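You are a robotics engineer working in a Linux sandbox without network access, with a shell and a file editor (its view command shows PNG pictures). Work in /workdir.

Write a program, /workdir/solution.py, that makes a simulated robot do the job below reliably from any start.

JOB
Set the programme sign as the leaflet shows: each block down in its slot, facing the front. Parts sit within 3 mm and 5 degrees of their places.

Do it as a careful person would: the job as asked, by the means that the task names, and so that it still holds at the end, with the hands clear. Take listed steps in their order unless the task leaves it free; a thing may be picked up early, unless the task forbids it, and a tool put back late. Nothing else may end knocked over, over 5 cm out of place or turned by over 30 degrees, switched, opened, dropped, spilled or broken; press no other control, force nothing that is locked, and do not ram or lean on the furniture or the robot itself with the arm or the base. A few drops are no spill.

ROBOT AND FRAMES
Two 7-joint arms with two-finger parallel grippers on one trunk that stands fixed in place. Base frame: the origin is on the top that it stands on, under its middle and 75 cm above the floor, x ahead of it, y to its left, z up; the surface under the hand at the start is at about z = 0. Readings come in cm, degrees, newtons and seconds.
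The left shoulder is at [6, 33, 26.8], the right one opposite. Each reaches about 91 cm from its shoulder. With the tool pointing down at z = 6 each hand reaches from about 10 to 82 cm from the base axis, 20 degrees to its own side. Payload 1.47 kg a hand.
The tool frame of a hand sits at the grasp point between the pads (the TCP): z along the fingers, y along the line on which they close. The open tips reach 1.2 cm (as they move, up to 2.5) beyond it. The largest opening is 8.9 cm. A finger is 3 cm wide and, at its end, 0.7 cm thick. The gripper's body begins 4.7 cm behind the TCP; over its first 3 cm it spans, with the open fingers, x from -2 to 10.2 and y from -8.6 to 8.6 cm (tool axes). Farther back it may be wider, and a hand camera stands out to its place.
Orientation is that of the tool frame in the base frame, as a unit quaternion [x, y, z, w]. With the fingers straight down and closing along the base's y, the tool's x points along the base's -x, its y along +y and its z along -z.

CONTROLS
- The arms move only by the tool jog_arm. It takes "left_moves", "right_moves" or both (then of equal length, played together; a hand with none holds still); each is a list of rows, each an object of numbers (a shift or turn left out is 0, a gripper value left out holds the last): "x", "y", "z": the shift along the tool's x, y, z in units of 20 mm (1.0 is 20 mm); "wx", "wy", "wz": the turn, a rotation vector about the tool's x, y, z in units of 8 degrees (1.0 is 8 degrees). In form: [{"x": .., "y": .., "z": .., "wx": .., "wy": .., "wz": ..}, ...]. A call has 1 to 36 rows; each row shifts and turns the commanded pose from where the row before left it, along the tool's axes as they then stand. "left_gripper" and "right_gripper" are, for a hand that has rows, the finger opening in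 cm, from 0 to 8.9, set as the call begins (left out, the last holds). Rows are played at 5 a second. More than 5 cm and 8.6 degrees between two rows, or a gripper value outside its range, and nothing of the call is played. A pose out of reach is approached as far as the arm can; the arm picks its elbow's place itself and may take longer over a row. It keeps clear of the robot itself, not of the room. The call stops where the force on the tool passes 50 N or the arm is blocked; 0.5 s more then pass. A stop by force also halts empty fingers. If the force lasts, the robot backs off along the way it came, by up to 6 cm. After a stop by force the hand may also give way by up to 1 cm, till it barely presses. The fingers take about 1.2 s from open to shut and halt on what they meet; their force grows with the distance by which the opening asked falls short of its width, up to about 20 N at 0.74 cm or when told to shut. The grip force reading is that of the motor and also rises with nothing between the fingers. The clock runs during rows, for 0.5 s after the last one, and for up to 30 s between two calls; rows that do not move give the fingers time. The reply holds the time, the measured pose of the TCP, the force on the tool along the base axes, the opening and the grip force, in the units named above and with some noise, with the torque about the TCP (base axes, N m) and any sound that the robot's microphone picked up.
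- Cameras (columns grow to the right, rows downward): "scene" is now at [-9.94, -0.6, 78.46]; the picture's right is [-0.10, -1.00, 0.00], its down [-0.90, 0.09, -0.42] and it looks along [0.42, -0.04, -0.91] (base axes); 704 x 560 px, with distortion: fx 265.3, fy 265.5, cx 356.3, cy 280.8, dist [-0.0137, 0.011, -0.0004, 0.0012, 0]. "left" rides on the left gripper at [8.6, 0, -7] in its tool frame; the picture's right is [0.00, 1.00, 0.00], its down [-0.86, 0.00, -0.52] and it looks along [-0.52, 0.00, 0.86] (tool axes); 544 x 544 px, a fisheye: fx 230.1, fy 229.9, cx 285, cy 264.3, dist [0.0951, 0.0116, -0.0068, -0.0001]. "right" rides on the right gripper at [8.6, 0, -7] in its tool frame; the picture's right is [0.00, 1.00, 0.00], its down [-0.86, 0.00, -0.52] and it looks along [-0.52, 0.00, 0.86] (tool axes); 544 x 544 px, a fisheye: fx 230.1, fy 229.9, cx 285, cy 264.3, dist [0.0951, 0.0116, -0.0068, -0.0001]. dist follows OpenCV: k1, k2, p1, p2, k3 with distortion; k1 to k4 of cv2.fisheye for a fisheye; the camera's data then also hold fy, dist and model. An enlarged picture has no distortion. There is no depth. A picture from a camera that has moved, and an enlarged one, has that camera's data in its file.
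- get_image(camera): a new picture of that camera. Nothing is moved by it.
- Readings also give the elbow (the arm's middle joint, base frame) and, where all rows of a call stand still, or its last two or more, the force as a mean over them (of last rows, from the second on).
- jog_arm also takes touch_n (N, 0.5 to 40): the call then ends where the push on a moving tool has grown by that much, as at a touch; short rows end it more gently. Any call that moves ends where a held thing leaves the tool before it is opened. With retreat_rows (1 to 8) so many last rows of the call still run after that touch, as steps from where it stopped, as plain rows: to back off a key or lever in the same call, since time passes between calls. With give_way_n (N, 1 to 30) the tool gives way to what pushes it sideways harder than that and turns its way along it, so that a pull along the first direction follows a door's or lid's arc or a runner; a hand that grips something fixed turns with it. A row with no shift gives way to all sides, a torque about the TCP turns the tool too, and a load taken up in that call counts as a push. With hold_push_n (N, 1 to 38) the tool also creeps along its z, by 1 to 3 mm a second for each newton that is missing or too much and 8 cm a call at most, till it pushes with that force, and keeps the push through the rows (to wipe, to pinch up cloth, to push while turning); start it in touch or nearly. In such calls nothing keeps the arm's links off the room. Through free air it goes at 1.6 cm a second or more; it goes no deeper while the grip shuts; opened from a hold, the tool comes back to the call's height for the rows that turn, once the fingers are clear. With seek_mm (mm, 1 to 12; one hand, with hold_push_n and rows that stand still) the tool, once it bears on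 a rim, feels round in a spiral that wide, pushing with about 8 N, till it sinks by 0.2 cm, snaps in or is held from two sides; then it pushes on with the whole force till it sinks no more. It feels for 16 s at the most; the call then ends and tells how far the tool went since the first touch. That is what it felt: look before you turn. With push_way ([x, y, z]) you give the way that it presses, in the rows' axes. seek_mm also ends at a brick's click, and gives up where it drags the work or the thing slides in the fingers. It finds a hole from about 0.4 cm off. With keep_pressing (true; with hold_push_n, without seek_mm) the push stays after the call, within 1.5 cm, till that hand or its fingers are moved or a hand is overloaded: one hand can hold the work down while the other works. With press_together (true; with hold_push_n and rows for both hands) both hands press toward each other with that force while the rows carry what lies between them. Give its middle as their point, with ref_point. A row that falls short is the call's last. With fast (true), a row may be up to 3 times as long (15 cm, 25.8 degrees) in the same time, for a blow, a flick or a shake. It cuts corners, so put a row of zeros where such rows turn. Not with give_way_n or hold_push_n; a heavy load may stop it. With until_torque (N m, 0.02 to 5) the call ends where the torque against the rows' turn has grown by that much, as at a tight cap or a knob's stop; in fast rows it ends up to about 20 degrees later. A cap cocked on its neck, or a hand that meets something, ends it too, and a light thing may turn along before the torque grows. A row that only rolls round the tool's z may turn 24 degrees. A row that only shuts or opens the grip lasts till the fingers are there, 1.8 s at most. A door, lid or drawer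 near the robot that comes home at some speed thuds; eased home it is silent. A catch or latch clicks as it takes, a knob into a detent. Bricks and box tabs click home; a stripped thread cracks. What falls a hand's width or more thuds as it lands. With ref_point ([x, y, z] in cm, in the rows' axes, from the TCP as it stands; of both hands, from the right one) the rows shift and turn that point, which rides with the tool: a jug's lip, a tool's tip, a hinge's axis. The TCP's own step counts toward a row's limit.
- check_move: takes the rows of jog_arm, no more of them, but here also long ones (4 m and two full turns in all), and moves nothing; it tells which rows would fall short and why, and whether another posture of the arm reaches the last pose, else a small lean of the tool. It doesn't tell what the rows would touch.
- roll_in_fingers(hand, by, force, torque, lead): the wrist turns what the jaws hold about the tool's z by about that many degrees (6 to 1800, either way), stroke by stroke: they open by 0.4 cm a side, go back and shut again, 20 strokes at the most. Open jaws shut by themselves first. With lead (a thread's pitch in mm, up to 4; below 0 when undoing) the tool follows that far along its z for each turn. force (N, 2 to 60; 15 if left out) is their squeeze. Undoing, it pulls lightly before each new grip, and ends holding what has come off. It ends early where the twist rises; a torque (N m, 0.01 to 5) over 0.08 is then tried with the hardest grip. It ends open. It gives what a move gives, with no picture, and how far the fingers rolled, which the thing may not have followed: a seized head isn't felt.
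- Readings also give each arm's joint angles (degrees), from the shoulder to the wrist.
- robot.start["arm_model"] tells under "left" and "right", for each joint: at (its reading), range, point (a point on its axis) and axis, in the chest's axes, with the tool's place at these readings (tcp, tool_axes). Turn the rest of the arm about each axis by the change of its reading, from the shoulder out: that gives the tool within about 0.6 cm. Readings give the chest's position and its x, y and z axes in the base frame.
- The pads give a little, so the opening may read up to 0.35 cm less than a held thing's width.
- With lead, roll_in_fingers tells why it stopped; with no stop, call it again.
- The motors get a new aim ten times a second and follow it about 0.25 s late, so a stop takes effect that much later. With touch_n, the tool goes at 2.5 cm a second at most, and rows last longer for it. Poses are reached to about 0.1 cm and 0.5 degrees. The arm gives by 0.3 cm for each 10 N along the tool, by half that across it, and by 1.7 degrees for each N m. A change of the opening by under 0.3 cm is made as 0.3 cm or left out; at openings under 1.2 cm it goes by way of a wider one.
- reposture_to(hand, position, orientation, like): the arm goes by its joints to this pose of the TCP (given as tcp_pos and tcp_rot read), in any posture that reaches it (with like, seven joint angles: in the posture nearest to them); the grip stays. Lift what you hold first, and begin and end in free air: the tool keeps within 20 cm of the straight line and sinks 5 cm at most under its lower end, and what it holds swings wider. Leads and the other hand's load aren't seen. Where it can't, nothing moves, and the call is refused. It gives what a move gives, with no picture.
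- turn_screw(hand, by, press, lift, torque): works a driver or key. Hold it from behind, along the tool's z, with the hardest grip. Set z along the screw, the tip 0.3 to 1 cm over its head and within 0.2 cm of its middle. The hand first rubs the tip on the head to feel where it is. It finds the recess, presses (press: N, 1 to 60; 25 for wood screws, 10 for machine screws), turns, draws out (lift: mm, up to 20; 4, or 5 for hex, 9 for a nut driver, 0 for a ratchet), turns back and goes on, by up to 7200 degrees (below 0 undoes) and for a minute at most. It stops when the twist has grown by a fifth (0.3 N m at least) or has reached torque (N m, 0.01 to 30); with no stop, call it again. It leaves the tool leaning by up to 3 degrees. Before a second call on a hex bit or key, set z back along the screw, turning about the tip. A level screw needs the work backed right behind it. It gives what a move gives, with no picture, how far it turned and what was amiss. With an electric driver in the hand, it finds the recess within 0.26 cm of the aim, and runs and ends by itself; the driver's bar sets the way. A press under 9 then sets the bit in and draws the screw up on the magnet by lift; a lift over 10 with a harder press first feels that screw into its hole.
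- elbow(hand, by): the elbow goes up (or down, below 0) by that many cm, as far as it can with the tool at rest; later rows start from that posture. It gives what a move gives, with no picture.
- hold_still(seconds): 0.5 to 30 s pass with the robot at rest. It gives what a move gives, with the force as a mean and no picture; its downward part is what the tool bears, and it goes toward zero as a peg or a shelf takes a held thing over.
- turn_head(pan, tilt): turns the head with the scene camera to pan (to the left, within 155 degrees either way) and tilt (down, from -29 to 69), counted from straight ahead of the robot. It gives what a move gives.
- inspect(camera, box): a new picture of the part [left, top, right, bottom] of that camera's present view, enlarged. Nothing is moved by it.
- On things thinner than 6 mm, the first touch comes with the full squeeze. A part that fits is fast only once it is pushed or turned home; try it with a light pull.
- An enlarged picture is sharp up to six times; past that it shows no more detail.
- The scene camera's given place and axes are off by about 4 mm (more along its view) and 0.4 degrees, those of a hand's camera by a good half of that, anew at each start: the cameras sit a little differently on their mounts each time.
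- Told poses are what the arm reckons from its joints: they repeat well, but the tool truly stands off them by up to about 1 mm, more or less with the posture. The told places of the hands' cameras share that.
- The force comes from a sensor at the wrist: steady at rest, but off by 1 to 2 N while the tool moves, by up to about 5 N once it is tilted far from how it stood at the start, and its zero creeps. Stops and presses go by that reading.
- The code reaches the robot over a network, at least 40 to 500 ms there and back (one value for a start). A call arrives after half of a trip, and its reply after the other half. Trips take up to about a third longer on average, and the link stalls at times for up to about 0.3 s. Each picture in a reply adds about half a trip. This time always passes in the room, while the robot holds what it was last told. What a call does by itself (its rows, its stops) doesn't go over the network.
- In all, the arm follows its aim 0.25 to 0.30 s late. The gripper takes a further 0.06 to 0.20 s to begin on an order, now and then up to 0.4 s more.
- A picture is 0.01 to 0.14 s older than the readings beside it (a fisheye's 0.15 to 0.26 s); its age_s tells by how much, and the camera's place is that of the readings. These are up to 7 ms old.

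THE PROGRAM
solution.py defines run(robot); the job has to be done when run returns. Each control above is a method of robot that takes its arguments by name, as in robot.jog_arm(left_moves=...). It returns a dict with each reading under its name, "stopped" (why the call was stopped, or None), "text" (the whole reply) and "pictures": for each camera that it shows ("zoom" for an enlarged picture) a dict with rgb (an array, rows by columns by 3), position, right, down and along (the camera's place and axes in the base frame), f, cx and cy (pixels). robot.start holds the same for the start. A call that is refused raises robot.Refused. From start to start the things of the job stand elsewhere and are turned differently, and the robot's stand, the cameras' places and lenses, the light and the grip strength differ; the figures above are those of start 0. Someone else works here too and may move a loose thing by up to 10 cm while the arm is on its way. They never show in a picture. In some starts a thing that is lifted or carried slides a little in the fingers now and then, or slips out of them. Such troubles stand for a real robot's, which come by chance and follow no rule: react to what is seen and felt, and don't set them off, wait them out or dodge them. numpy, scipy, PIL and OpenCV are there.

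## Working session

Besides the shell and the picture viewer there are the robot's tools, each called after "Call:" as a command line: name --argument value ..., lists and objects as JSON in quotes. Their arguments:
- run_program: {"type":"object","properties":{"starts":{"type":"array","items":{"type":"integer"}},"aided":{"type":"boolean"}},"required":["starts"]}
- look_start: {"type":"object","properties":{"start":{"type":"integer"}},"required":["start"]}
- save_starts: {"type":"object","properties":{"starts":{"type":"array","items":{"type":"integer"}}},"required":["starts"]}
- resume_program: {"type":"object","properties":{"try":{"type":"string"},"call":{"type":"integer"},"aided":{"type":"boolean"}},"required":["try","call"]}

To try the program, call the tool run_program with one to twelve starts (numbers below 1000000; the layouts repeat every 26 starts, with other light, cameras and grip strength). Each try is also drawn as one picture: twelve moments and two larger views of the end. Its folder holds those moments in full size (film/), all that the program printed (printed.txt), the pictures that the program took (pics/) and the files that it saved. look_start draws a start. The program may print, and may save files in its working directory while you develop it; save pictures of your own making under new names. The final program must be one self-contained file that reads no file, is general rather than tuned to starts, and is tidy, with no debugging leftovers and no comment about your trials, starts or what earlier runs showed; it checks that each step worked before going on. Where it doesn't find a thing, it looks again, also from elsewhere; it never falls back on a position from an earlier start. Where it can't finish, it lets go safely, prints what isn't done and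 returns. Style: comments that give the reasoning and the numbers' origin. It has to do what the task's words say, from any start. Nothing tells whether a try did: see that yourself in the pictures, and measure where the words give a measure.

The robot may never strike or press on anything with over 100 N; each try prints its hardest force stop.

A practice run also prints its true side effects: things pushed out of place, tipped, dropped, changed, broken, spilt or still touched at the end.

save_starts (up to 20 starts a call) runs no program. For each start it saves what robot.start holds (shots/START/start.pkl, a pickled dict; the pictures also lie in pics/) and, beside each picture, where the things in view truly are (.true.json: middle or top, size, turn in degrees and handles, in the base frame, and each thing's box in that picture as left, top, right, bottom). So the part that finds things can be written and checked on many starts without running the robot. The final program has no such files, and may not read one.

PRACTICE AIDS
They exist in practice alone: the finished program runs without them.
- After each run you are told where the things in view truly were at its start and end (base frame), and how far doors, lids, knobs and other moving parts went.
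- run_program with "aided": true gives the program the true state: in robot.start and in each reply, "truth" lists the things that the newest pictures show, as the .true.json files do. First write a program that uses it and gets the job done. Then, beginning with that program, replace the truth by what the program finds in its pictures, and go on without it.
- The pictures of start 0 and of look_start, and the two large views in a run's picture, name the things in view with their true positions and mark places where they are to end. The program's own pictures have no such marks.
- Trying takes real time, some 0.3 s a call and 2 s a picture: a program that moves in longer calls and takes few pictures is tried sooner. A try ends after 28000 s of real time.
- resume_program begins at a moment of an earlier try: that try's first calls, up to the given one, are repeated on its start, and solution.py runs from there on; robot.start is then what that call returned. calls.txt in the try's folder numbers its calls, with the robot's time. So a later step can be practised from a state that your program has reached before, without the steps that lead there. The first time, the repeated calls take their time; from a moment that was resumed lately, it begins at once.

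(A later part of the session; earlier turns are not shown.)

```bash
cd /workdir; cat src/c_things.py src/d_arm.py
```

```text
# ---------------------------------------------------------------- the things

def search_stand(view, filled=(), screens=()):
    """Two rough poses, half a turn apart, where the outline covers most of the stand's colours."""
    def colour(rgb):
        return is_brown(rgb) | is_blue(rgb) if filled else is_brown(rgb)

    def best(yaws, centre, radius, step):
        shapes = [stand_boxes(turn(z=yaw) @ shift(z=-centre[2]), filled) for yaw in yaws]
        results = match_outlines(view, colour, shapes, centre, radius, step, screens)
        return max(((gain, yaw, place) for yaw, (place, gain, _) in zip(yaws, results)), key=lambda r: r[0])

    grid = level_grid((30, 0, 4), 45, 0.5)
    patches = blobs(colour(view.colours(grid)) & view.sees(grid, screens), grid, 30)[:3]
    if not patches:
        raise Surprise('the stand is not in view')
    _, yaw, centre = max((best(range(0, 360, 6), patch.mean(0), 10, 0.5) for patch in patches), key=lambda r: r[0])
    ways = [best(yaw + flip + np.arange(-8, 9), centre, 4, 0.2) for flip in (0, 180)]
    return [shift(*place[:2]) @ turn(z=yaw) for _, yaw, place in ways]


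def fit_stand(view, guesses, filled=(), screens=()):
    """The best fit from those guesses, and the share of edges found."""
    def own_screens(pose):
        return [*screens, *stand_boxes(raised(pose, -RIM), filled, 0.3)]

    return max((fit_edges([view], stand_edges, guess, (1, 1, 0.3, 0.5, 0.5, 3), own_screens,
                          (0.8, 0.5, 0.35, 0.25, 0.2)) for guess in guesses), key=lambda fit: fit[1])


def solve_mount(views, stands):
    """How a hand camera sits on its mount, from the stand as it was seen from several sides.

    With the right correction all views show one and the same stand, level on the table.
    """
    marks = np.array([slot_pose((step, column))[:3, 3] for step in (0, 1) for column in (1, 8)])
    seen = [apply(inv(view.pose) @ stand, marks) for view, stand in zip(views, stands)]

    def placed(x):
        return level(stands[0]) @ shift(x[6], x[7]) @ turn(z=x[8])

    def misses(x):
        apart = [apply(view.pose @ nudge(x[:6]), own) - apply(placed(x), marks) for view, own in zip(views, seen)]
        return np.r_[np.ravel(apart), 0.2 * x[:6]]  # 0.07 cm of noise against 0.35 cm or degrees of play

    result = least_squares(misses, np.zeros(9))
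    return nudge(result.x[:6]), placed(result.x), abs(result.fun[:-6]).max()


def find_leaflet(view):
    """The leaflet's pose (origin amid its lower edge), from the two brown bars with blue above them."""
    grid = level_grid((50, 0, 10), 45, 0.25)
    bars = []
    for patch in blobs(is_brown(view.colours(grid)) & view.sees(grid), grid, 25):
        middle = patch.mean(0)
        way = np.linalg.svd(patch - middle, full_matrices=False)[2][0]
        way *= -np.sign(np.cross(middle - view.eye, way)[2])    # from left to right
        along, beyond = (patch - middle) @ way, np.cross(UP, way)
        above = middle + np.linspace(-15, 15, 60)[:, None, None] * way + np.arange(2, 6)[:, None] * beyond
        if np.ptp(along) > 30 and np.ptp(patch @ beyond) < 5 and is_blue(view.colours(above)).mean() > 0.25:
            bars.append([middle + along.min() * way, middle + along.max() * way])
    if len(bars) != len(BARS):
        raise Surprise('the leaflet is not in view')
    ends = np.concatenate(sorted(bars, key=lambda bar: norm(np.mean(bar, 0) - view.eye)))
    model = [(side * BAR, 0, height) for height in BARS for side in (-1, 1)]

    def placed(x):
        return shift(x[0], x[1]) @ turn(z=x[2]) @ turn(x=-x[3])

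    guess = [*ends[:2, :2].mean(0), heading(ends[1] - ends[0]), 30]
    return placed(least_squares(lambda x: (view.cast_on(apply(placed(x), model), 10) - ends).ravel(), guess).x)


def sheet_grid(pose, half_width, half_height, step):
    """Points on the pose's x-z plane, in rows from the top down."""
    xs, zs = (step * np.arange(-int(half / step), int(half / step) + 1) for half in (half_width, half_height))
    return apply(pose, lattice(xs, 0, zs[::-1]).swapaxes(0, 1))


def trace_glyph(view, grid):
    """The white mark on a blue ground, scaled to one height; None if there is none."""
    rgb = view.colours(grid)
    red = cv2.GaussianBlur(rgb[..., 0], (0, 0), 1)      # red parts white from blue best
    ground = np.percentile(red, 25)
    _, labels = cv2.connectedComponents((red > (ground + np.percentile(red, 99)) / 2).astype(np.uint8))
    rim = np.r_[labels[0], labels[-1], labels[:, 0], labels[:, -1], 0]
    mark = ~np.isin(labels, rim)                        # what reaches the rim is not the glyph
    if mark.mean() < 0.01 or red[mark].mean() < 1.5 * ground + 5:
        return None
    rows, columns = np.nonzero(mark)
    ink = np.clip((red - ground) / (red[mark].mean() - ground), 0, 1) * cv2.dilate(np.uint8(mark), np.ones((7, 7)))
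    middle = np.array([columns.min() + columns.max(), rows.min() + rows.max()]) / 2
    scale = 32 / (np.ptp(rows) + 1)
    image = cv2.warpAffine(np.float32(ink), np.c_[scale * np.eye(2), 23.5 - scale * middle], (48, 48))
    return cv2.GaussianBlur(image, (0, 0), 1.0)


MATCH = 0.95    # a glyph correlates with its tile by 0.97 or more, look-alikes (5 and S) by 0.91


def likeness(glyph, tile):
    return cv2.matchTemplate(np.pad(glyph, 2), tile, cv2.TM_CCOEFF_NORMED).max()


def read_leaflet(view, pose):
    """The glyph wanted in each slot that is not to stay empty."""
    tiles = {}
    for step, column in itertools.product(range(len(STEPS)), range(COLUMNS)):
        middle = shift((column - (COLUMNS - 1) / 2) * TILE_PITCH, 0, BARS[step] + TILE_RISE)
        grid = sheet_grid(pose @ middle, 1.8, 2.5, 0.06)
        if is_blue(view.colours(grid)).mean() > 0.3:
            tiles[step, column] = trace_glyph(view, grid)
            if tiles[step, column] is None or not view.sees(grid).all():
                raise Surprise('a tile of the leaflet cannot be read')
    return tiles


RESTING = (0.5, 0.5, 0.02, 0.3, 0.3, 8)     # slack of a block whose height and lean are known


class Block:
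    """A block outside the stand. Its front and top are known only once a glyph has been read."""

    def __init__(self, pose, pocketed, quality):
        self.pose, self.pocketed, self.quality = pose, pocketed, quality
        self.slots = set()      # those whose tile it matches
        self.marked = False     # a glyph was seen on it, wanted or not
        self.examined = False   # a hand camera has been round it
        self.stuck = False      # no way was found to take it

    def screens(self, pose):
        return [pocket_box(pose)] if self.pocketed else []

    def upright(self):
        return (self.pose[2, 2] if self.slots else abs(self.pose[2, 2])) > 0.98

    def read(self, views, tiles, screens=()):
        """Compares the faces in view with the tiles, and turns the pose to face as the glyph does."""
        best = MATCH
        flips = [self.pose @ flip for flip in (np.eye(4), turn(z=180), turn(x=180), turn(y=180))]
        for view, pose in itertools.product(views, flips[:2] if self.pocketed else flips):
            grid = sheet_grid(pose @ shift(0, -BLOCK[1], 0.55), 1.25, 1.65, 0.04)   # glyphs sit high
            if unit(view.eye - pose[:3, 3]) @ pose[:3, 1] > -0.2 or view.sees(grid, screens).mean() < 0.9:
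                continue
            glyph = trace_glyph(view, grid)
            if glyph is not None:
                self.marked = True
                scores = {slot: likeness(glyph, tile) for slot, tile in tiles.items()}
                if max(scores.values()) > best:
                    best = max(scores.values())
                    self.pose, self.slots = pose, {slot for slot in scores if scores[slot] > best - 0.025}


def blue_patches(view, centre, radius, screens):
    """Patches of blue on a level plane, each at least half as large as a block's top."""
    grid = level_grid(centre, radius, 0.15)
    mask = binary_fill_holes(is_blue(view.colours(grid)))
    mask[mask] = view.sees(view.cast_on(grid[mask], 0), screens)
    return blobs(cv2.morphologyEx(np.uint8(mask), cv2.MORPH_OPEN, np.ones((3, 3))), grid, 1.5)


def blue_near(view, point, screens):
    """The middle of the blue patch next to the point, if there is one."""
    middles = [patch.mean(0) for patch in blue_patches(view, point, 6, screens)]
    return min(middles, key=lambda middle: norm(middle - point), default=None)


def best_block(views, guesses, slack, screens):
    """Fits the edges from each guess (a pose, and whether it is in a pocket) and keeps the best."""
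    blocks = []
    for pose, pocketed in guesses:
        block = Block(pose, pocketed, 0.0)
        block.pose, block.quality = fit_edges(views, block_edges, pose, slack,
                                              lambda pose: [*screens, *block.screens(pose)])
        blocks.append(block)
    return max(blocks, key=lambda block: block.quality)


def block_from_one_view(view, point, stand, screens):
    """The block that shows at that point, taken to rest flat on one of its faces."""
    foot = view.cast_on(point, 3.5) * (1, 1, 0)
    before = level_grid(foot + 1.5 * unit((view.eye - foot) * (1, 1, 0)) + UP, 1.5, 0.25)
    rgb = view.colours(before)
    wood = is_wood(rgb) & view.sees(before, stand_boxes(stand))     # the stand is wooden too
    on_tray = wood.sum() > 0.7 * (~is_block(rgb)).sum()
    ground = BOARD if on_tray else 0.0
    whole, above_rim = Box(np.eye(4), BLOCK), Box.spanning(np.eye(4), (*-BLOCK[:2], DEPTH - BLOCK[2]), BLOCK)
    rests = [(rest, whole, height) for rest, height in zip((turn(y=90), turn(x=90), np.eye(4)), BLOCK)]
    if on_tray:
        rests.append((np.eye(4), above_rim, BLOCK[2]))
    guesses = []
    for rest, part, height in rests:
        turns = [turn(z=yaw) @ rest for yaw in range(0, 180, 10)]
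        results = match_outlines(view, is_block, [[Box(t @ part.pose, part.half)] for t in turns],
                                 view.cast_on(point, ground + height), 1.5, 0.08, screens)
        guesses += [(gain, shift(*place) @ t, part is above_rim) for t, (place, gain, _) in zip(turns, results)]
    guesses.sort(key=lambda guess: -guess[0])
    return best_block([view], [guess[1:] for guess in guesses[:5]], RESTING, screens)


def crossing(eyes, points):
    """The point nearest to all the lines of sight."""
    squashes = [np.eye(3) - np.outer(way, way) for way in unit(np.subtract(points, eyes))]
    return np.linalg.lstsq(sum(squashes), sum(s @ eye for s, eye in zip(squashes, eyes)), rcond=None)[0]


def block_from_views(views, middles, screens, seats):
    """A block in whatever pose, from two or more views and where it shows in each. `seats` are likely poses."""
    eyes = [view.eye for view in views]
    centre = crossing(eyes, middles)
    # Flat on each face, and leaning: the top's direction in steps of 20 degrees, rolled about it.
    turns = [turn(z=yaw) @ rest for rest in (np.eye(4), turn(x=90), turn(y=90)) for yaw in range(0, 180, 10)]
    turns += [turn(z=yaw) @ turn(x=lean) @ turn(z=roll) for lean in (15, 35, 55, 75)
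              for yaw in np.arange(0, 360, 20 / np.sin(np.radians(lean + 10))) for roll in range(0, 180, 30)]
    shapes = [[Box(t, BLOCK)] for t in turns]
    results = list(zip(*[match_outlines(view, is_block, shapes, centre, 1.2, 0.12, screens) for view in views]))
    order = np.argsort([-sum(gain for _, gain, _ in result) for result in results])
    guesses = [(shift(*crossing(eyes, [place for place, _, _ in results[i]])) @ turns[i], False) for i in order[:6]]
    guesses += [(seat, True) for seat in seats if norm(seat[:3, 3] - centre) < 2.5]
    return best_block(views, guesses, (0.5, 0.5, 0.5, 10, 10, 10), screens)


def block_in_hand(view, tool, held):
    """Where a block that was `held` so in the tool's frame is now.

    The camera looks between the pads, along the block's faces. So it sees three corners of their
    outline as lines across the gap, which is enough for a shift and a turn between the pads.
    """
    eye = apply(inv(tool), view.eye) * (1, 0, 1)
    bearings = np.radians(np.arange(0, 90, 0.1))
    rays = np.column_stack([-np.sin(bearings), 0 * bearings, np.cos(bearings)])
    points = apply(tool, eye + 10 * rays + lattice(0, np.linspace(-0.36, 0.36, 18), 0)[:, None])
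    lanes = view.colours(points).reshape(3, 6, -1, 3).mean(1) + 8
    slope = norm(gaussian_filter1d(lanes, 2, axis=1, order=1), axis=2) / lanes.mean(2)
    # The hand's mirror image in the top has edges too, but none that crosses all three lanes.
    line = gaussian_filter1d(np.minimum(slope.min(0) / 0.02, 1) * view.pixels(points[9])[2], 4)
    blue = np.cumsum(is_blue(lanes[1])) / 200
    outline = CORNERS[CORNERS[:, 1] > 0] * (BLOCK - ROUNDING / 2)
    slides = lattice(np.arange(-1, 1.01, 0.04), 0, np.arange(-0.8, 2.01, 0.04)).reshape(-1, 3)
    fits = []
    for by in range(-20, 21):
        turned = shift(z=1.2) @ turn(y=by) @ shift(z=-1.2) @ held   # about the middle of the pads
        way = apply(turned, outline) + slides[:, None] - eye
        at = np.searchsorted(bearings[:-1], np.arctan2(-way[..., 0], way[..., 2]))
        first, last, nearest = at.min(1), at.max(1), at[:, norm(way[0], axis=1).argmin()]
        moved = np.hypot(norm(slides * (1.5, 1, 1), axis=1), by / 10)
        same = moved < 0.3      # within the noise of this measure
        score = line[first] + line[last] + line[nearest] + blue[last] - blue[first] - 0.15 * moved + 0.3 * same
        best = score.argmax()
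        fits.append((score[best], held if same[best] else shift(*slides[best]) @ turned))
    return max(fits, key=lambda fit: fit[0])[1]

# ---------------------------------------------------------------- the arms

HOVER = 5.6     # lifts a finger tip, or a held block's foot, clear of the blocks in the trays
SPARE = 1.6     # how much wider than a block the fingers open
STEEP = -0.45   # the tool's z is to point down by this much: it leans by little over 60 degrees at most
WRIST = Box(np.eye(4), np.full(3, 5.5)).skin(1.1)   # round the wrist's bend
STRETCH = 64.6  # the most from shoulder to wrist; at 64.9 the elbow is straight, and may pass over and lock
TOUCH = 4.0     # a touch; the force reading is off by up to 2 N while the tool moves
STILL = {'x': 0}    # a row that does not move


def enlarge(robot, camera, view, points):
    """An enlarged picture of the part of that camera's view that holds the points."""
    pixels = np.column_stack(view.pixels(points)[:2])
    size = np.array(view.rgb.shape[1::-1])
    half = size / 2 * np.clip(max(np.ptp(pixels, axis=0) / size), 1 / 6, 1)     # sharp up to six times
    middle = np.clip((pixels.min(0) + pixels.max(0)) / 2, half, size - half)
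    box = [int(value) for value in (*(middle - half), *(middle + half))]
    return robot.inspect(camera=camera, box=box)['pictures']['zoom']


class Arm:
    """One arm and its camera. Its moves are laid out round its own shoulder."""

    def __init__(self, robot, name):
        self.robot, self.name = robot, name
        self.side = 1 if name == 'left' else -1
        self.shoulder = np.array([6.0, 33.0 * self.side, 26.8])
        self.held = None        # the pose of the block that it holds, in the tool's frame
        self.note(robot.start)
        picture = robot.start['pictures'][name]
        self.cast = colour_cast(picture['rgb'])
        self.camera = View(picture, self.cast)
        self.mount = inv(self.tool) @ self.camera.pose
        self.correction = np.eye(4)

    def note(self, reply):
        axes = Rotation.from_quat(reply[self.name + '_tcp_rot']).as_matrix()
        self.tool = frame(reply[self.name + '_tcp_pos'], axes)
        self.opening = reply[self.name + '_grip_width']
        self.elbow = reply[self.name + '_elbow'][2]
        self.stopped, self.parked = reply['stopped'], False
        if self.held is not None and self.opening < BLOCK[1]:
            self.held = None
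            raise Surprise('the block slipped out of the fingers')

    def foresee(self, tool):
        """The camera's view from that pose of the tool, without its picture."""
        view = copy.copy(self.camera)
        view.pose = tool @ self.mount @ self.correction
        view.eye, view.screens = view.pose[:3, 3], hand_screens(tool, self.opening)
        return view

    def look(self, points=None):
        """A new picture, enlarged to the points if there are any."""
        if points is None:
            picture = self.robot.get_image(camera=self.name)['pictures'][self.name]
        else:
            picture = enlarge(self.robot, self.name, self.foresee(self.tool), points)
        return View(picture, self.cast, self.correction, hand_screens(self.tool, self.opening))

    def polar(self, tool):
        """Radius and azimuth about the shoulder, and the twist of the last joint."""
        way = (tool[:3, 3] - self.shoulder)[:2]
        return np.array([norm(way), heading(way), (heading(tool[:3, 1]) - heading(way) + 270) % 360 - 180])

    def from_polar(self, radius, azimuth, twist, height):
        return shift(*self.shoulder[:2]) @ turn(z=azimuth) @ shift(radius, 0, height) @ turn(z=twist) @ DOWN

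    def wrist(self, tool):
        """The wrist's bend: by the arm model 24.7 behind the TCP and 7.6 off the tool's axis, towards the shoulder."""
        return apply(tool, 7.6 * unit(apply(inv(tool), self.shoulder) * (1, 1, 0)) - 24.7 * UP)

    def stretch(self, tool):
        return norm(self.wrist(tool) - self.shoulder)

    def may_reach(self, tool, spare=0.0):
        """A quick guess, with so many cm to spare, that saves calls of check_move.

        The elbow's range lets the wrist come within 13.4 of the shoulder; near that the arm swings
        its elbow about and falls short. The last joint ends at 175 degrees. The back of the hand
        and the other arm's shoulder are each about 13 thick.
        """
        back = tool @ shift(z=-20)
        return (14.2 + spare < self.stretch(tool) < STRETCH - 0.8 - spare
                and max(abs(self.polar(tool)[2]), abs(self.polar(back)[2])) < 171 - 3 * spare
                and norm((back[:3, 3] - self.shoulder * (1, -1, 1))[:2]) > 13.5 + spare)

    def fits(self, tool, relief, narrow, wide, margin=0.1, spare=0.0):
        """Whether the arm may reach the pose, with room for wrist and hand while the fingers move so."""
        return (tool[2, 2] < STEEP and relief.clears_hand(tool, narrow, wide, margin) and self.may_reach(tool, spare)
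                and relief.clears(self.wrist(tool) + WRIST))

    def entry(self, tool):
        """The pose, high up and well short of the leaflet, from which the hand goes to that one."""
        radius, azimuth, twist = self.polar(tool)
        return self.from_polar(np.clip(radius, 24, 32), azimuth, twist, max(24, tool[2, 3]))

    def route(self, start, end, height):
        """Poses from above one pose to above the other, round the shoulder and within the twist's range."""
        ends = np.array([self.polar(start), self.polar(end)])
        leans = [inv(self.from_polar(*polar, pose[2, 3])) @ pose for polar, pose in zip(ends, (start, end))]
        ends[:, 0] = np.maximum(ends[:, 0], 23)
        poses = [self.from_polar(*(ends[0] + part * (ends[1] - ends[0])), height) @ leans[0]
                 @ turn(*part * turn_of(inv(leans[0]) @ leans[1])) for part in np.linspace(0, 1, 9)]
        return [at_height(start, height), *poses, at_height(end, height)]

    def rows(self, poses, length=4.0, turning=8.0):
        rows = []
        for start, end in zip([self.tool, *poses], poses):
            way, about = (inv(start) @ end)[:3, 3], turn_of(inv(start) @ end)
            count = int(max(norm(way) / length, norm(about) / turning)) + 1
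            for i in range(count):
                step = np.r_[apply(turn(*-about * i / count), way) / 2, about / 8] / count    # 2 cm, 8 degrees
                rows.append(dict(zip(('x', 'y', 'z', 'wx', 'wy', 'wz'), step.tolist())))
        return rows

    def can_follow(self, poses):
        if max(map(self.stretch, poses)) > STRETCH:
            return False
        reply = self.robot.check_move(**{self.name + '_moves': self.rows(poses, 200, 200)})
        return 'every row is in reach' in reply['text']

    def jog(self, rows, opening=None, **options):
        """Plays the rows, as many calls as it takes, unless one is stopped."""
        if opening is not None:
            options[self.name + '_gripper'] = float(opening)
        for first in range(0, len(rows), 36):
            self.note(self.robot.jog_arm(**{self.name + '_moves': rows[first:first + 36]}, **options))
            if self.stopped:
                break

    def move(self, poses, opening=None):
        """A move through free air. The two still rows let the arm, which lags, come to rest."""
        self.jog(self.rows(poses) + [STILL] * 2, opening)
        if not self.stopped and self.tool[2, 2] > -0.9 and self.elbow < 40:
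            # With a leaning hand the elbow tends to sink, and the forearm would then reach down to the stand.
            self.note(self.robot.elbow(hand=self.name, by=20))
        if self.stopped or distance(self.tool, poses[-1]) > 1.0:
            raise Surprise('the %s hand did not get through (%s)' % (self.name, self.stopped or 'it fell short'))

    def settle(self, tool):
        """A long move lands up to 1 mm off; a short one after it within 0.2 mm."""
        if distance(self.tool, tool) > 0.03 or angle(self.tool, tool) > 0.25:
            self.move([tool])

    def feel(self, tool):
        """Goes slowly to the pose or to a touch; returns how far above the pose it ended."""
        self.jog(self.rows([tool], 0.5) + [STILL], touch_n=TOUCH)
        return self.tool[2, 3] - tool[2, 3]

    def press(self, rows, force, **options):
        """Plays the rows while the tool pushes straight down with that force."""
        self.jog(rows, hold_push_n=force, push_way=(-self.tool[2, :3]).tolist(), **options)

    def set_fingers(self, opening):
        self.held = None
        self.jog([STILL] * 4, opening)

    def withdraw(self):
        """Straight up, and then in to the entry pose."""
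        if self.tool[2, 3] < 22 or self.polar(self.tool)[0] > 44:
            lift = np.clip(20 - self.tool[2, 3], 0, HOVER + 1)
            self.jog(self.rows([raised(self.tool, lift), self.entry(self.tool)]))

    def reposture(self, tool, like):
        self.withdraw()
        orientation = Rotation.from_matrix(tool[:3, :3]).as_quat().tolist()
        self.note(self.robot.reposture_to(hand=self.name, position=tool[:3, 3].tolist(), orientation=orientation,
                                          like=[float(joint) for joint in like]))

    def enter(self, tool):
        """Goes to the entry pose with the elbow up, whatever it drifted to in earlier moves."""
        entry = self.entry(tool)
        if distance(self.tool, entry) > 2 or angle(self.tool, entry) > 10:
            radius, azimuth, twist = self.polar(entry)
            self.reposture(entry, (-self.side * azimuth, 2.2 * (radius - 46), 0, 195 - 1.7 * radius, 0, 72,
                                   self.side * twist))

    def park(self):
        """Out to the side with the elbow outwards, where it hides least from the head camera."""
        if not self.parked:
            self.reposture(self.from_polar(42.5, 19 * self.side, -35 * self.side, 29), (75, -45, -68, 112, -41, 92, 0))
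            self.parked = True


def width_in(grip):
    """The block's size between the pads. A grip is the tool's pose in the block's frame."""
    return 2 * BLOCK[abs(grip[:3, 1]).argmax()]


def can_insert(grip):
    """A block goes into its slot only when held by its faces, the hand no more than 45 degrees from plumb."""
    return abs(grip[1, 1]) > 0.9 and grip[2, 2] < -0.69


def grips(pose):
    """Ways to hold a block that lies so, the least awkward first, each with its cost."""
    found = []
    for axis, sign in itertools.product(range(3), (1, -1)):
        closing = sign * pose[:3, axis]
        if abs(closing[2]) > 0.72:
            continue
        down = unit(closing * closing[2] - UP)
        plumb = frame(pose[:3, 3], np.column_stack([np.cross(closing, down), closing, down]))
        below = abs(down @ pose[:3, :3]) @ BLOCK
        deepest = min(below - 0.2, 2.6 - below)     # clear of the ground, and of a pocket's or slot's rim
        face = apply(pose, lattice(*[0 if i == axis else np.arange(0.1 - h, h, 0.2) for i, h in enumerate(BLOCK)]))
        for tilt, aside, shallow in itertools.product(
                range(-60, 61, 15), (0, -0.45, 0.45, -0.9, 0.9, -1.5, 1.5, -2.2, 2.2), (0, 0.3, 0.6, 1.0, 1.6)):
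            tip = deepest - shallow - 1.5 * abs(np.sin(np.radians(tilt)))   # a finger's corner goes deepest
            tool = plumb @ shift(aside, 0, tip) @ turn(y=tilt) @ shift(z=-2.5)
            local = apply(inv(tool), face)
            touched = face[(abs(local[..., 0]) < 1.5) & (abs(local[..., 2] - 0.5) < 2)]
            if len(touched) * 0.2 ** 2 > 0.55:      # cm2 under a pad
                cost = (abs(tilt) / 15 + 2 * (axis != 1) + abs(aside) + 25 / len(touched)
                        + abs((touched.mean(0) - pose[:3, 3]) @ plumb[:3, 0]))
                found.append((cost, inv(pose) @ tool))
    return sorted(found, key=lambda way: way[0])


TABLE = Relief()
STANDING = shift(z=BLOCK[2])
LYING = [shift(z=BLOCK[0]) @ turn(y=by) for by in (90, -90)] + [shift(z=BLOCK[1]) @ turn(x=by) for by in (-90, 90)]
PLUMB = [shift(z=BLOCK[2]) @ turn(z=yaw) @ DOWN for yaw in (0, 180)]    # the usual grips
# The shut fingers, 3 by 1.4 at their end: upright, leaning on a short edge of it, and on a long one.
LEANS = ([turn(y=by) @ shift(x=1.5 * np.sign(by)) for by in (0, 25, -25, 50)]
         + [shift(z=-0.7 * abs(np.sin(np.radians(by)))) @ turn(x=by) for by in (25, -25, 40, -40)])


def above_table(pose, grip):
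    tool = pose @ grip
    return tool[2, 2] < STEEP and TABLE.clears_hand(tool, width_in(grip), width_in(grip) + 1)


def righting_grips(lying):
    """For each lean of the hand, the best grip by which a block that lies so can be stood up."""
    found = {}
    for _, grip in grips(lying):
        if above_table(lying, grip) and above_table(STANDING, grip):
            found.setdefault(tuple(grip[:3, :3].round(1).flat), grip)
    return list(found.values())


def strokes(pose, step):
    """Ways for the shut fingers to move a block by that step: whether they are on it, and their first and last pose.

    Friction draws a block only over the smooth table, lying flat. Any other has to be pushed, low down.
    """
    corners, way = Box(pose, BLOCK).corners(), unit(step)
    low, high = corners[:, 2].min(), corners[:, 2].max()
    for on_top, lean, yaw in itertools.product((True, False) if high < 1.6 else (False,), LEANS,
                                               (90, 270, 0, 180, 45, 135, 225, 315)):
        tool = (shift(*pose[:2, 3], pose[2, 3] + BLOCK[1] if on_top else max(low, 0) + 0.4)
                @ turn(z=heading(way) + yaw) @ DOWN @ lean @ shift(z=-2.5))
        if not on_top:
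            hand = apply(tool, hand_skin(0, 0, 0.1))
            tool = shift(*way * ((corners @ way).min() - (hand[hand[:, 2] < high] @ way).max() - 0.15)) @ tool
        yield on_top, tool, shift(*step) @ tool
```

```bash
cd /workdir; sed -n 272,392p src/e_job.py
```

```text
                if block.quality > GOOD_FIT and (block.slots or spare or face_down):
                    break
        if empty > len(views):
            self.blocks.remove(block)
        elif block.quality > GOOD_FIT and Box(block.pose, BLOCK).corners()[:, 2].min() < BOARD / 2:
            # It is down on the table: a pocket noted there was misjudged, or its tray has been moved.
            self.pockets = [pose for pose in self.pockets if norm((pose - block.pose)[:2, 3]) > 2.5]

    def fallen(self):
        """The blocks that lie, lean, are on the stand, or stand loose with their glyph hidden."""
        def on_stand(block):
            return stand_boxes(self.stand)[0].gap(block.pose[:3, 3] * (1, 1, 0)) < 1

        for block in list(self.blocks):
            if not block.examined and (on_stand(block) or not block.pocketed):
                self.examine(block)
        return [block for block in self.blocks if not block.stuck
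                and (on_stand(block) or not block.upright() or not (block.pocketed or block.marked))]

    def block_for(self, slot):
        """A block for the slot; looks further till there is one, or nowhere left to look."""
        while True:
            fitting = [block for block in self.blocks if slot in block.slots and not block.stuck]
            unread = sorted((block for block in self.blocks if not block.slots and not block.examined),
                            key=lambda block: (block.marked, -block.quality))
            if fitting:
                seat = self.stand @ slot_pose(slot)
                return min(fitting, key=lambda block: (block.pocketed, distance(block.pose, seat)))
            if unread and not (unread[0].marked and self.unsearched):
                self.examine(unread[0])
            elif self.unsearched:
                place, azimuth = self.unsearched.pop(0)
                arm = self.view_from(place + 3 * UP, azimuth)
                if arm:
                    self.notice(arm.look(), place, 16)
            else:
                return None

    # ------------------------------------------------------------ planning

    def carrying(self, arm, start, end, held, relief):
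        """The way from one pose of the tool to the other, as low as is safe; None if there is none."""
        hanging = max(tool[2, 3] - Box(tool @ held, BLOCK).corners()[:, 2].min() for tool in (start, end))
        tallest = max(box.corners()[:, 2].max() for box in self.others() + stand_boxes(self.stand, self.filled))
        for extra in (1.2, 5, 9):
            height = tallest + hanging + extra
            poses = arm.route(start, end, height)
            if all(relief.clears_hand(tool, 0, width_in(inv(held)), 0.5) and relief.clears(arm.wrist(tool) + WRIST)
                   and relief.clears(Box(tool @ held, BLOCK + 0.3).corners())
                   for tool in poses if distance(tool, poses[0]) > 0.1):    # straight up it is free
                lifts = [raised(start, by) for by in (0.4, 0.9, 1.6, HOVER) if start[2, 3] + by < height]
                return [*lifts, *poses, end]    # short rows draw it gently out of its pocket
        return None

    def rests(self, slot, block=None):
        """Poses on the bare table for a block on its way to the slot: three ranks of lists of one kind each.

        First upright, so that a plumb hand can take it on; then lying, so that it can be stood up
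        from there; last lying anyhow. They are drawn by lot, the roomy ones first, so that a place
        that proves awkward is not chosen again and again.
        """
        relief, seat = self.relief(block), self.stand @ slot_pose(slot)
        lots = self.random.integers(len(self.spots), size=3000) if self.spots else []
        spots = sorted((self.spots[lot] for lot in lots), key=lambda spot: self.random.uniform(0, 2) - spot[1])
        places = [shift(*spot) @ turn(z=self.random.uniform(0, 360)) for spot, _ in spots
                  if relief.clears(level_grid(spot + 0.1 * UP, 2.5, 0.6).reshape(-1, 3))]

        def suited(kind, holds):
            return [place @ kind for place in places
                    if any(arm.fits(place @ kind @ grip, relief, width_in(grip), width_in(grip) + SPARE, spare=3)
                           for arm, grip in holds)]

        standing = suited(STANDING, [(arm, grip) for arm in self.arms for grip in PLUMB
                                     if arm.may_reach(seat @ grip, 1)])
        yield [standing]
        yield [suited(kind, [(arm, grip) for grip in righting_grips(kind) for arm in self.arms
                             if any(self.ways(arm, None, grip, [standing], relief))]) for kind in LYING]
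        yield [[place @ kind for place in places] for kind in LYING]

    def ways(self, arm, start, grip, kinds, relief):
        """A few goals of each kind at which the hand, holding the block so, has room; each with the way there."""
        width = width_in(grip)
        for goals in kinds:
            if goals and above_table(goals[0], grip):
                roomy = (goal for goal in goals if arm.fits(goal @ grip, relief, width, width + 1))
                for goal in itertools.islice(roomy, 4):
                    way = self.carrying(arm, goal @ grip if start is None else start, goal @ grip, inv(grip), relief)
                    if way:
                        yield goal, way

    def failures(self, arm, tool):
        return sum(who is arm and distance(pose, tool) < 1 and angle(pose, tool) < 10 for who, pose in self.failed)

    def holds(self, block, relief, seat):
        """The ways to take the block for which there is room and that have not failed before, best first."""
        ways = [(cost + farther + 2 * tight + 3 * self.failures(arm, seat @ grip),
                 Hold(arm, grip, width_in(grip) + spare))
                for cost, grip in grips(block.pose) for tight, spare in enumerate((SPARE, SPARE / 2))
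                for farther, arm in enumerate(self.nearest_arms(block.pose[:3, 3]))
                if not self.failures(arm, block.pose @ grip)]
        return (hold for _, hold in sorted(ways, key=lambda way: way[0])
                if hold.arm.fits(block.pose @ hold.grip, relief, width_in(hold.grip), hold.opening))

    def plan(self, block, slot):
        """Chooses hold and goal, and brings the arm to its entry pose. The goal None is the slot."""
        relief, seat = self.relief(block), self.stand @ slot_pose(slot)
        unreached = []
        for rank, kinds in enumerate(itertools.chain([[[seat] * (slot in block.slots)]], self.rests(slot, block))):
            if not block.slots:     # either end may be its top
                kinds = kinds + [[goal @ turn(y=180) for goal in goals] for goals in kinds]
            for arm, grip, opening in self.holds(block, relief, seat) if any(kinds) else ():
                tool = block.pose @ grip
                if any(who is arm and angle(pose, tool) < 5 for who, pose in unreached):
                    continue
                if rank == 0 and (not can_insert(grip) or self.failures(arm, seat @ grip) > 1):
                    continue
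                for goal, way in self.ways(arm, tool, grip, kinds, relief):
                    if max(map(arm.stretch, way)) > STRETCH - 0.4:      # the block may be that much farther off
                        continue
                    if not self.approach(arm, tool):
                        unreached.append((arm, tool))
```

```bash
cd /workdir; grep -v "^ *$" runs/036_start4115/out.txt | cut -c1-220 | sed -n '/#3[5-9][0-9]/,$p' | grep -v "insert\|SLOT" | head -80; ls runs/036_start4115 runs/036_start4115/film
```

```text
#353 t544 find_held d [0. 0. 0.] [-0.  0. -0.] | true number one block [15.9, 4.7, 10.3] yaw -90.0 tilt 1 est [15.94  4.82 10.27]
#356 t548 feel -> err [0.01 0.02 0.02]
   #358 jog  TOUCH [18.21, 4.93, 6.12] [-0.3, 0.4, 0.6] 1.21 {}
#358 t552 feel -> err [ 0.01  0.01 -0.23]
#362 t556 check_seated -> [ 0.06  0.05 -0.11] [ 0.3 -0.1 -0.3] q1.00
#371 t572 feel -> err [-0.02  0.01 -0.1 ]
#373 t576 pick -> :@[ 16.09 -26.35   3.2 ] [-89.6   0.2   0.1]P q1.00 w1.21 | true colon block [16.1, -26.4, 3.2] yaw -90.0 tilt 0
   DROP left the tool row 10/16 [16.79 -4.93 13.01] in stand frame [14.37 -4.25 13.01]
!!! SURPRISE practice drop
   stand [20.98  9.5  -0.04] [-89.5   0.    0.2] q1.00
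#383 t587 survey -> [20.92  9.47  0.  ] [-89.5   0.    0. ] filled 5 spots 920: : L 0 S T ? 9 0 0 A ? :
#390 t598 feel -> err [ 0.06  0.05 -0.04]
#392 t601 pick -> :@[ 16.93 -14.21   3.2 ] [-84.7   0.   -0. ]P q1.00 w1.21 | true colon block [16.8, -13.7, 4.2] yaw -84.0 tilt 0
   stand [20.89  9.46  0.07] [-89.5   0.1  -0.2] q0.97
#396 t605 find_held d [0. 0. 0.] [-0.  0. -0.] | true colon block [16.0, 2.4, 11.3] yaw -89.0 tilt 0 est [16.07  1.88 10.36]
   #399 jog  TOUCH [18.21, 1.73, 9.55] [0.2, -0.1, 0.7] 1.21 {}
#399 t610 feel -> err [-0.03  0.01 -1.86]
   #400 jog  TOUCH [18.21, 1.73, 9.55] [0.2, -0.2, 0.4] 1.21 {}
#400 t611 feel -> err [-0.03  0.01 -3.76]
   #401 jog PRESS None [18.21, 1.7, 8.95] [-0.1, 0.4, 0.0] 1.21 {}
   #402 jog SEEK SANK [18.22, 1.14, 5.35] [0.4, 1.3, 0.8] 1.21 {'the right tool went since the ': [-0.02, -0.54, -0.88]}
   stand [20.89  9.46  0.05] [-89.5   0.1  -0.2] q0.97
#406 t629 find_held d [0.46 0.   0.19] [-0.  6. -0.] | true colon block [16.0, 2.2, 10.2] yaw -90.0 tilt 5 est [16.03  2.28 10.11]
#409 t634 feel -> err [-0.01  0.02  0.01]
   #410 jog  TOUCH [18.22, 1.61, 7.16] [-0.5, 0.5, -0.3] 1.21 {}
#410 t635 feel -> err [-0.06  0.02 -1.15]
   #411 jog PRESS None [18.24, 1.58, 6.18] [-1.5, -3.3, 8.4] 1.21 {}
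#415 t641 check_seated -> [-0.    0.09 -0.11] [ 0.3 -0.3  0.3] q1.00
#425 t659 feel -> err [ 0.07  0.02 -0.06]
#427 t662 pick -> 0@[ 23.55 -23.38   3.2 ] [-90.2   0.1   0.1]P q1.00 w1.21 
   stand [20.85  9.35  0.05] [-89.4  -0.   -0.2] q0.96
#431 t667 find_held d [0. 0. 0.] [-0. -0. -0.] | true number zero block [16.2, -1.3, 10.3] yaw -90.0 tilt 1 est [16.21 -1.22 10.23]
#434 t672 feel -> err [-0.03  0.03  0.1 ]
   #436 jog  TOUCH [18.2, -1.32, 7.05] [0.1, 0.9, 0.3] 1.21 {}
#436 t674 feel -> err [ 0.06 -0.   -1.21]
   #437 jog PRESS None [18.21, -1.32, 7.03] [-1.2, 4.3, 7.9] 1.21 {}
   #438 jog SEEK SANK [18.12, -1.2, 6.06] [0.3, 0.5, 0.8] 1.21 {'the left tool went since the f': [-0.08, 0.12, -0.96]}
#442 t683 check_seated -> [ 0.03 -0.03 -0.13] [ 0.1 -0.2 -0.2] q1.00
#451 t697 feel -> err [-0.    0.02 -0.05]
#453 t700 pick -> 0@[ 31.1  -20.39   3.2 ] [-90.    0.1  -0. ]P q1.00 w1.21 | true number zero block [31.1, -20.5, 3.2] yaw -90.0 tilt 0
   stand [20.97  9.48 -0.03] [-89.6  -0.1   0.1] q1.00
#457 t705 find_held d [0. 0. 0.] [-0.  0. -0.] | true number zero block [15.9, -4.6, 10.4] yaw -89.0 tilt 0 est [15.96 -4.47 10.39]
#460 t709 feel -> err [-0.02 -0.04 -0.  ]
   #462 jog  TOUCH [18.26, -4.23, 6.05] [-1.0, 0.5, 1.1] 1.21 {}
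#462 t712 feel -> err [ 0.03 -0.02 -0.33]
#466 t717 check_seated -> [ 0.04  0.   -0.11] [ 0.1 -0.  -0.2] q1.00
#475 t730 feel -> err [-0.08 -0.03  0.05]
#477 t733 pick -> T@[32.84 34.17  3.2 ] [-90.   -0.    0.1]P q0.96 w1.21 | true letter t block [32.9, 34.1, 3.2] yaw -90.0 tilt 0
   stand [20.86  9.43 -0.08] [-89.6   0.2  -0. ] q1.00
#481 t737 find_held d [0. 0. 0.] [ 0.  0. -0.] | true letter t block [25.7, 13.7, 10.3] yaw -90.0 tilt 1 est [25.75 13.74 10.24]
#484 t741 feel -> err [0.01 0.05 0.04]
   #486 jog  TOUCH [24.0, 23.17, 10.14] [0.2, 0.6, 0.5] 1.21 {}
#486 t744 feel -> err [-0.03  0.03 -0.33]
#490 t748 check_seated -> [ 0.08  0.06 -0.09] [ 0.3  0.2 -0.4] q1.00
#498 t759 feel -> err [ 0.03 -0.02 -0.02]
#500 t762 pick -> A@[ 16.03 -20.55   3.2 ] [-89.5   0.1   0. ]P q1.00 w1.21 | true letter a block [16.0, -20.6, 3.2] yaw -89.0 tilt 0
   stand [20.91  9.4  -0.02] [-89.5  -0.2   0.1] q0.87
#504 t769 find_held d [0. 0. 0.] [-0.  0. -0.] | true letter a block [25.7, 13.7, 13.8] yaw -90.0 tilt 1 est [25.7  13.74 13.7 ]
#507 t774 feel -> err [-0.02  0.04 -0.04]
   #509 jog  TOUCH [23.99, 20.16, 10.04] [0.8, 0.2, 0.8] 1.21 {}
#509 t777 feel -> err [-0.01 -0.03 -0.27]
#513 t781 check_seated -> [-0.   -0.04 -0.1 ] [ 0.2 -0.1 -0. ] q1.00
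#521 t791 feel -> err [-0.    0.04  0.02]
#523 t795 pick -> L@[25.18 48.62  3.2 ] [-89.8  -0.    0. ]P q0.96 w1.21 | true letter l block [25.2, 48.5, 3.2] yaw -90.0 tilt 0
   stand [20.92  9.43 -0.01] [-89.5  -0.2   0.2] q0.83
#527 t801 find_held d [0. 0. 0.] [-0.  0. -0.] | true letter l block [25.6, 13.7, 13.4] yaw -90.0 tilt 0 est [25.64 13.76 13.67]
#530 t806 feel -> err [-0.01  0.05 -0.03]
   #532 jog  TOUCH [24.01, 17.09, 10.31] [0.3, 0.0, 0.8] 1.21 {}
#532 t808 feel -> err [-0.01 -0.03 -0.56]
   #533 jog PRESS None [24.11, 17.01, 10.31] [0.6, 0.0, 4.3] 1.21 {}
#537 t815 check_seated -> [ 0.09  0.04 -0.07] [ 0.2  0.  -0.2] q1.00
#541 t821 view_from -> [18. 45.  6.] az 90 ('left', '[13.05 50.97 17.  ] [  55.     0.  -179.8]')
#542 t821 examine _@[17.75 39.98  3.2 ] [89.9 -0.   0.1]P q1.00
#546 t828 view_from -> [17.75 39.98  3.2 ] az -0 ('left', '[23.64 44.93 14.22] [-34.9  -0.1 179.9]')
   #551 chk left: row 1, 2 (row 1: the arm would meet the robot's body; short by 2.3 cm and 0.0 degrees; no clear posture reaches the last pose from here; it does with the 
#554 t839 view_from -> [16.98 39.79  3.2 ] az 180 ('left', '[14.36 47.04 14.14] [-175.2    0.1  179.9]')
#556 t839 examine -> ?@[17.85 39.83  3.17] [88.6  0.  -3.4]P q0.98 
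#556 t839 examine _@[17.65 45.71  3.2 ] [91.1 -0.   0. ]P q1.00
#560 t850 view_from -> [17.65 45.71  3.2 ] az 1 ('left', '[23.48 50.82 14.2 ] [-34.1  -0.  179.9]')
#566 t859 view_from -> [17.   45.58  3.2 ] az 181 ('left', '[10.97 50.43 14.21] [-144.    -0.1  180. ]')
runs/036_start4115:
calls.txt
film
film.png
log.pkl
out.txt
pics
printed.txt
solution.py

runs/036_start4115/film:
00_0s.png
01_48s.png
02_98s.png
03_167s.png
04_252s.png
05_376s.png
06_573s.png
07_695s.png
08_859s.png
09_1061s.png
10_1269s.png
11_1424s.png
```

```bash
cd /workdir; grep -v "^ *$" runs/036_start4115/out.txt | cut -c1-200 | sed -n '/^#556 t839 examine ->/,$p' | grep  "view_from\|examine\|survey\|SURPR\|pick" | head -90; cat runs/036_start4115/printed.txt | tail -40 | cut -c1-200
```

```text
#556 t839 examine -> ?@[17.85 39.83  3.17] [88.6  0.  -3.4]P q0.98 
#556 t839 examine _@[17.65 45.71  3.2 ] [91.1 -0.   0. ]P q1.00
#560 t850 view_from -> [17.65 45.71  3.2 ] az 1 ('left', '[23.48 50.82 14.2 ] [-34.1  -0.  179.9]')
#566 t859 view_from -> [17.   45.58  3.2 ] az 181 ('left', '[10.97 50.43 14.21] [-144.    -0.1  180. ]')
#568 t859 examine -> K@[17.63 45.67  3.16] [-94.4  -0.2  -0.3]P q0.98 | true letter k block [17.7, 45.6, 3.2] yaw -89.0 tilt 0
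#578 t874 pick -> K@[17.68 45.55  3.15] [-89.2  -0.2  -0.3]P q0.98 w1.21 | true letter k block [17.7, 45.6, 3.2] yaw -89.0 tilt 1
#601 t906 pick -> S@[32.78 39.99  3.2 ] [-90.   -0.1   0.1]P q1.00 w1.21 | true letter s block [32.8, 39.9, 3.2] yaw -90.0 tilt 0
#624 t937 pick -> 9@[ 23.59 -29.29   3.2 ] [-89.4   0.1  -0.1]P q1.00 w1.21 | true number nine block [23.6, -29.2, 3.2] yaw -90.0 tilt 1
#648 t973 pick -> :@[25.44 31.2   3.2 ] [-88.6   0.   -0.1]P q0.96 w1.21 | true colon block [25.4, 31.1, 3.2] yaw -89.0 tilt 0
#665 t997 view_from -> [ 18. -45.   6.] az -90 ('right', '[ 23.   -50.87  17.05] [-125.2    0.4  179.8]')
#671 t1006 view_from -> [29.99  0.55  6.  ] az -90 ('left', '[34.92 -5.4  17.04] [-124.7   -0.1  179.9]')
#676 t1014 view_from -> [29.84 18.55  6.  ] az 90 ('left', '[24.74 24.46 16.97] [ 55.8   0.1 179.9]')
#681 t1020 view_from -> [20.77 27.47  6.  ] az 0 ('left', '[26.58 32.5  16.97] [ -34.6    0.3 -179.7]')
#686 t1026 view_from -> [12.  0.  6.] az 0 ('left', '[17.94  5.02 17.01] [ -35.    -0.1 -180. ]')
#691 t1032 view_from -> [16. 16.  6.] az 90 ('left', '[10.97 21.85 17.02] [ 54.9  -0.1 179.9]')
#697 t1044 view_from -> [ 16. -16.   6.] az -90 ('right', '[ 20.95 -21.96  17.03] [-124.9    0.1  179.5]')
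#703 t1054 view_from -> [38. 35.  6.] az 90 ('left', '[32.96 40.88 16.95] [ 55.1   0.  180. ]')
#709 t1063 view_from -> [ 38. -35.   6.] az -90 ('right', '[ 42.93 -41.    17.11] [-125.    0. -180.]')
#710 t1063 examine ?@[25.31 37.    3.2 ] [90.5  0.1 -0. ]P q1.00
#715 t1072 view_from -> [25.31 37.    3.2 ] az 1 ('left', '[31.15 41.99 14.23] [ -34.7    0.4 -180. ]')
#721 t1081 view_from -> [24.61 36.98  3.2 ] az 181 ('left', '[21.76 44.16 14.25] [-174.3   -0.3  180. ]')
#723 t1081 examine -> ?@[25.44 37.02  3.22] [88.2  0.2 -4.1]P q0.98 
#723 t1081 examine ?@[ 23.5  -17.48   3.2 ] [90.1 -0.1  0. ]P q0.96
#728 t1092 view_from -> [ 23.5  -17.48   3.2 ] az 0 ('right', '[ 29.38 -12.44  14.26] [ -34.8    0.1 -179.7]')
#734 t1100 view_from -> [ 22.96 -17.56   3.2 ] az 180 ('right', '[ 16.99 -22.53  14.3 ] [ 145.2   -0.2 -179.7]')
#736 t1100 examine -> ?@[ 23.46 -17.52   3.15] [87.1  0.4  1.2]P q1.00 
#747 t1118 pick -> 0@[32.71 45.77  3.2 ] [-90.   -0.1   0.1]P q1.00 w1.21 
#766 t1145 survey -> [20.86  9.39  0.  ] [-89.6   0.    0. ] filled 16 spots 938: ?
#769 t1152 view_from -> [18. 45.  6.] az 90 ('left', '[13.03 50.87 16.99] [ 54.9   0.2 179.8]')
#770 t1152 examine _@[17.73 39.98  3.2 ] [91.4 -0.   0. ]P q1.00
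#774 t1158 view_from -> [17.73 39.98  3.2 ] az 1 ('left', '[23.47 45.09 14.13] [-33.6  -0.2 179.8]')
#780 t1167 view_from -> [17.06 39.76  3.2 ] az 181 ('left', '[14.16 46.91 14.2 ] [-173.6   -0.4  179.6]')
#782 t1167 examine -> ?@[17.89 39.86  3.18] [88.5 -0.  -3.6]P q0.96 
#787 t1178 view_from -> [ 18. -45.   6.] az -90 ('right', '[ 22.93 -50.91  17.09] [-125.    -0.2  179.8]')
#793 t1187 view_from -> [29.92  0.45  6.  ] az -90 ('left', '[34.95 -5.42 17.1 ] [-124.9   -0.2 -179.7]')
#798 t1195 view_from -> [29.8  18.45  6.  ] az 90 ('left', '[24.79 24.32 17.03] [ 55.3   0.3 179.9]')
#803 t1201 view_from -> [20.74 27.39  6.  ] az 0 ('left', '[26.51 32.4  16.97] [ -34.4    0.3 -180. ]')
#808 t1207 view_from -> [12.  0.  6.] az 0 ('left', '[17.9   5.01 16.95] [ -34.9    0.  -179.9]')
#815 t1215 view_from -> [16. 16.  6.] az 90 ('left', '[20.93 21.97 17.01] [124.9  -0.1 179.5]')
#821 t1226 view_from -> [ 16. -16.   6.] az -90 ('right', '[ 20.96 -21.99  17.11] [-124.6   -0.3 -179.7]')
#822 t1226 examine _@[ 23.42 -17.52   3.2 ] [82.7  0.   0. ]P q0.85
#826 t1233 view_from -> [ 23.42 -17.52   3.2 ] az -7 ('right', '[ 29.94 -13.32  14.25] [ -42.5    0.1 -179.9]')
#832 t1241 view_from -> [ 22.94 -17.46   3.2 ] az 173 ('right', '[ 16.32 -21.62  14.23] [ 137.3    0.1 -179.9]')
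#834 t1241 examine -> ?@[ 23.44 -17.53   3.17] [86.5  0.8  1.7]P q0.98 
#839 t1251 view_from -> [38. 35.  6.] az 90 ('left', '[32.98 40.96 17.09] [ 54.8   0.1 179.9]')
#845 t1260 view_from -> [ 38. -35.   6.] az -90 ('right', '[ 42.91 -40.91  17.06] [-125.     0.1  179.9]')
#846 t1260 examine ?@[25.31 37.    3.2 ] [89.5  0.1  0. ]P q1.00
#851 t1269 view_from -> [25.31 37.    3.2 ] az -1 ('left', '[31.27 41.93 14.22] [ -35.5    0.  -179.9]')
#857 t1278 view_from -> [24.65 36.98  3.2 ] az 179 ('left', '[21.98 44.24 14.24] [-175.6   -0.4  179.6]')
#859 t1278 examine -> ?@[25.43 37.    3.18] [88.3  0.3 -3.9]P q0.98 
#864 t1285 survey -> [20.86  9.39  0.  ] [-89.6   0.    0. ] filled 16 spots 923: ?
#867 t1292 view_from -> [18. 45.  6.] az 90 ('left', '[13.04 50.93 17.04] [  55.3    0.1 -179.8]')
#868 t1292 examine _@[17.72 39.96  3.2 ] [91.5 -0.   0. ]P q1.00
#872 t1298 view_from -> [17.72 39.96  3.2 ] az 2 ('left', '[23.53 45.08 14.24] [-32.9  -0.  179.9]')
#878 t1306 view_from -> [17.06 39.75  3.2 ] az 182 ('left', '[14.17 46.86 14.17] [-173.6    0.  -180. ]')
#880 t1306 examine -> ?@[17.9  39.86  3.19] [88.3  0.  -3.9]P q0.94 
#885 t1318 view_from -> [ 18. -45.   6.] az -90 ('right', '[ 22.95 -50.94  17.08] [-124.5   -0.2 -180. ]')
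#891 t1327 view_from -> [29.92  0.45  6.  ] az -90 ('left', '[34.91 -5.55 17.18] [-124.5   -0.3  180. ]')
#896 t1335 view_from -> [29.8  18.45  6.  ] az 90 ('left', '[24.73 24.38 16.99] [  55.7   -0.3 -179.9]')
#901 t1341 view_from -> [20.74 27.39  6.  ] az 0 ('left', '[26.65 32.37 16.97] [ -34.7   -0.3 -179.9]')
#906 t1347 view_from -> [12.  0.  6.] az 0 ('left', '[17.97  5.01 17.09] [ -34.9    0.2 -179.8]')
#911 t1353 view_from -> [16. 16.  6.] az 90 ('left', '[11.09 21.97 17.1 ] [ 54.9   0.1 179.9]')
#917 t1364 view_from -> [ 16. -16.   6.] az -90 ('right', '[ 21.01 -21.99  17.13] [-124.8    0.1 -179.9]')
#918 t1364 examine _@[ 23.41 -17.58   3.2 ] [82.3  0.   0. ]P q0.78
#922 t1371 view_from -> [ 23.41 -17.58   3.2 ] az -8 ('right', '[ 29.95 -13.45  14.22] [-42.7   0.1 179.9]')
#928 t1379 view_from -> [ 22.96 -17.46   3.2 ] az 172 ('right', '[ 16.4  -21.63  14.32] [ 137.2    0.2 -179.8]')
#930 t1379 examine -> ?@[ 23.49 -17.51   3.17] [87.7 -0.   0.6]P q1.00 
#935 t1389 view_from -> [38. 35.  6.] az 90 ('left', '[33.06 41.   17.06] [  54.9   -0.1 -179.9]')
#941 t1398 view_from -> [ 38. -35.   6.] az -90 ('right', '[ 42.91 -40.93  17.11] [-124.9    0.1 -179.9]')
#942 t1398 examine ?@[25.31 37.    3.2 ] [89.7  0.1  0. ]P q1.00
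#947 t1407 view_from -> [25.31 37.    3.2 ] az -0 ('left', '[31.27 41.96 14.24] [-35.3  -0.  179.9]')
#953 t1416 view_from -> [24.61 36.99  3.2 ] az 180 ('left', '[21.93 44.26 14.26] [-175.4   -0.2  179.8]')
#955 t1416 examine -> ?@[25.43 37.02  3.21] [88.4  0.2 -3.8]P q0.98 
#961 t1422 survey -> [20.86  9.39  0.  ] [-89.6   0.    0. ] filled 16 spots 912: ? ? 3
Looking again: the block slipped out of the fingers
Looking again: practice drop
Looking again: practice drop
Looking again: practice drop
Looking again: practice drop
Not done: upper step, slot 9
```

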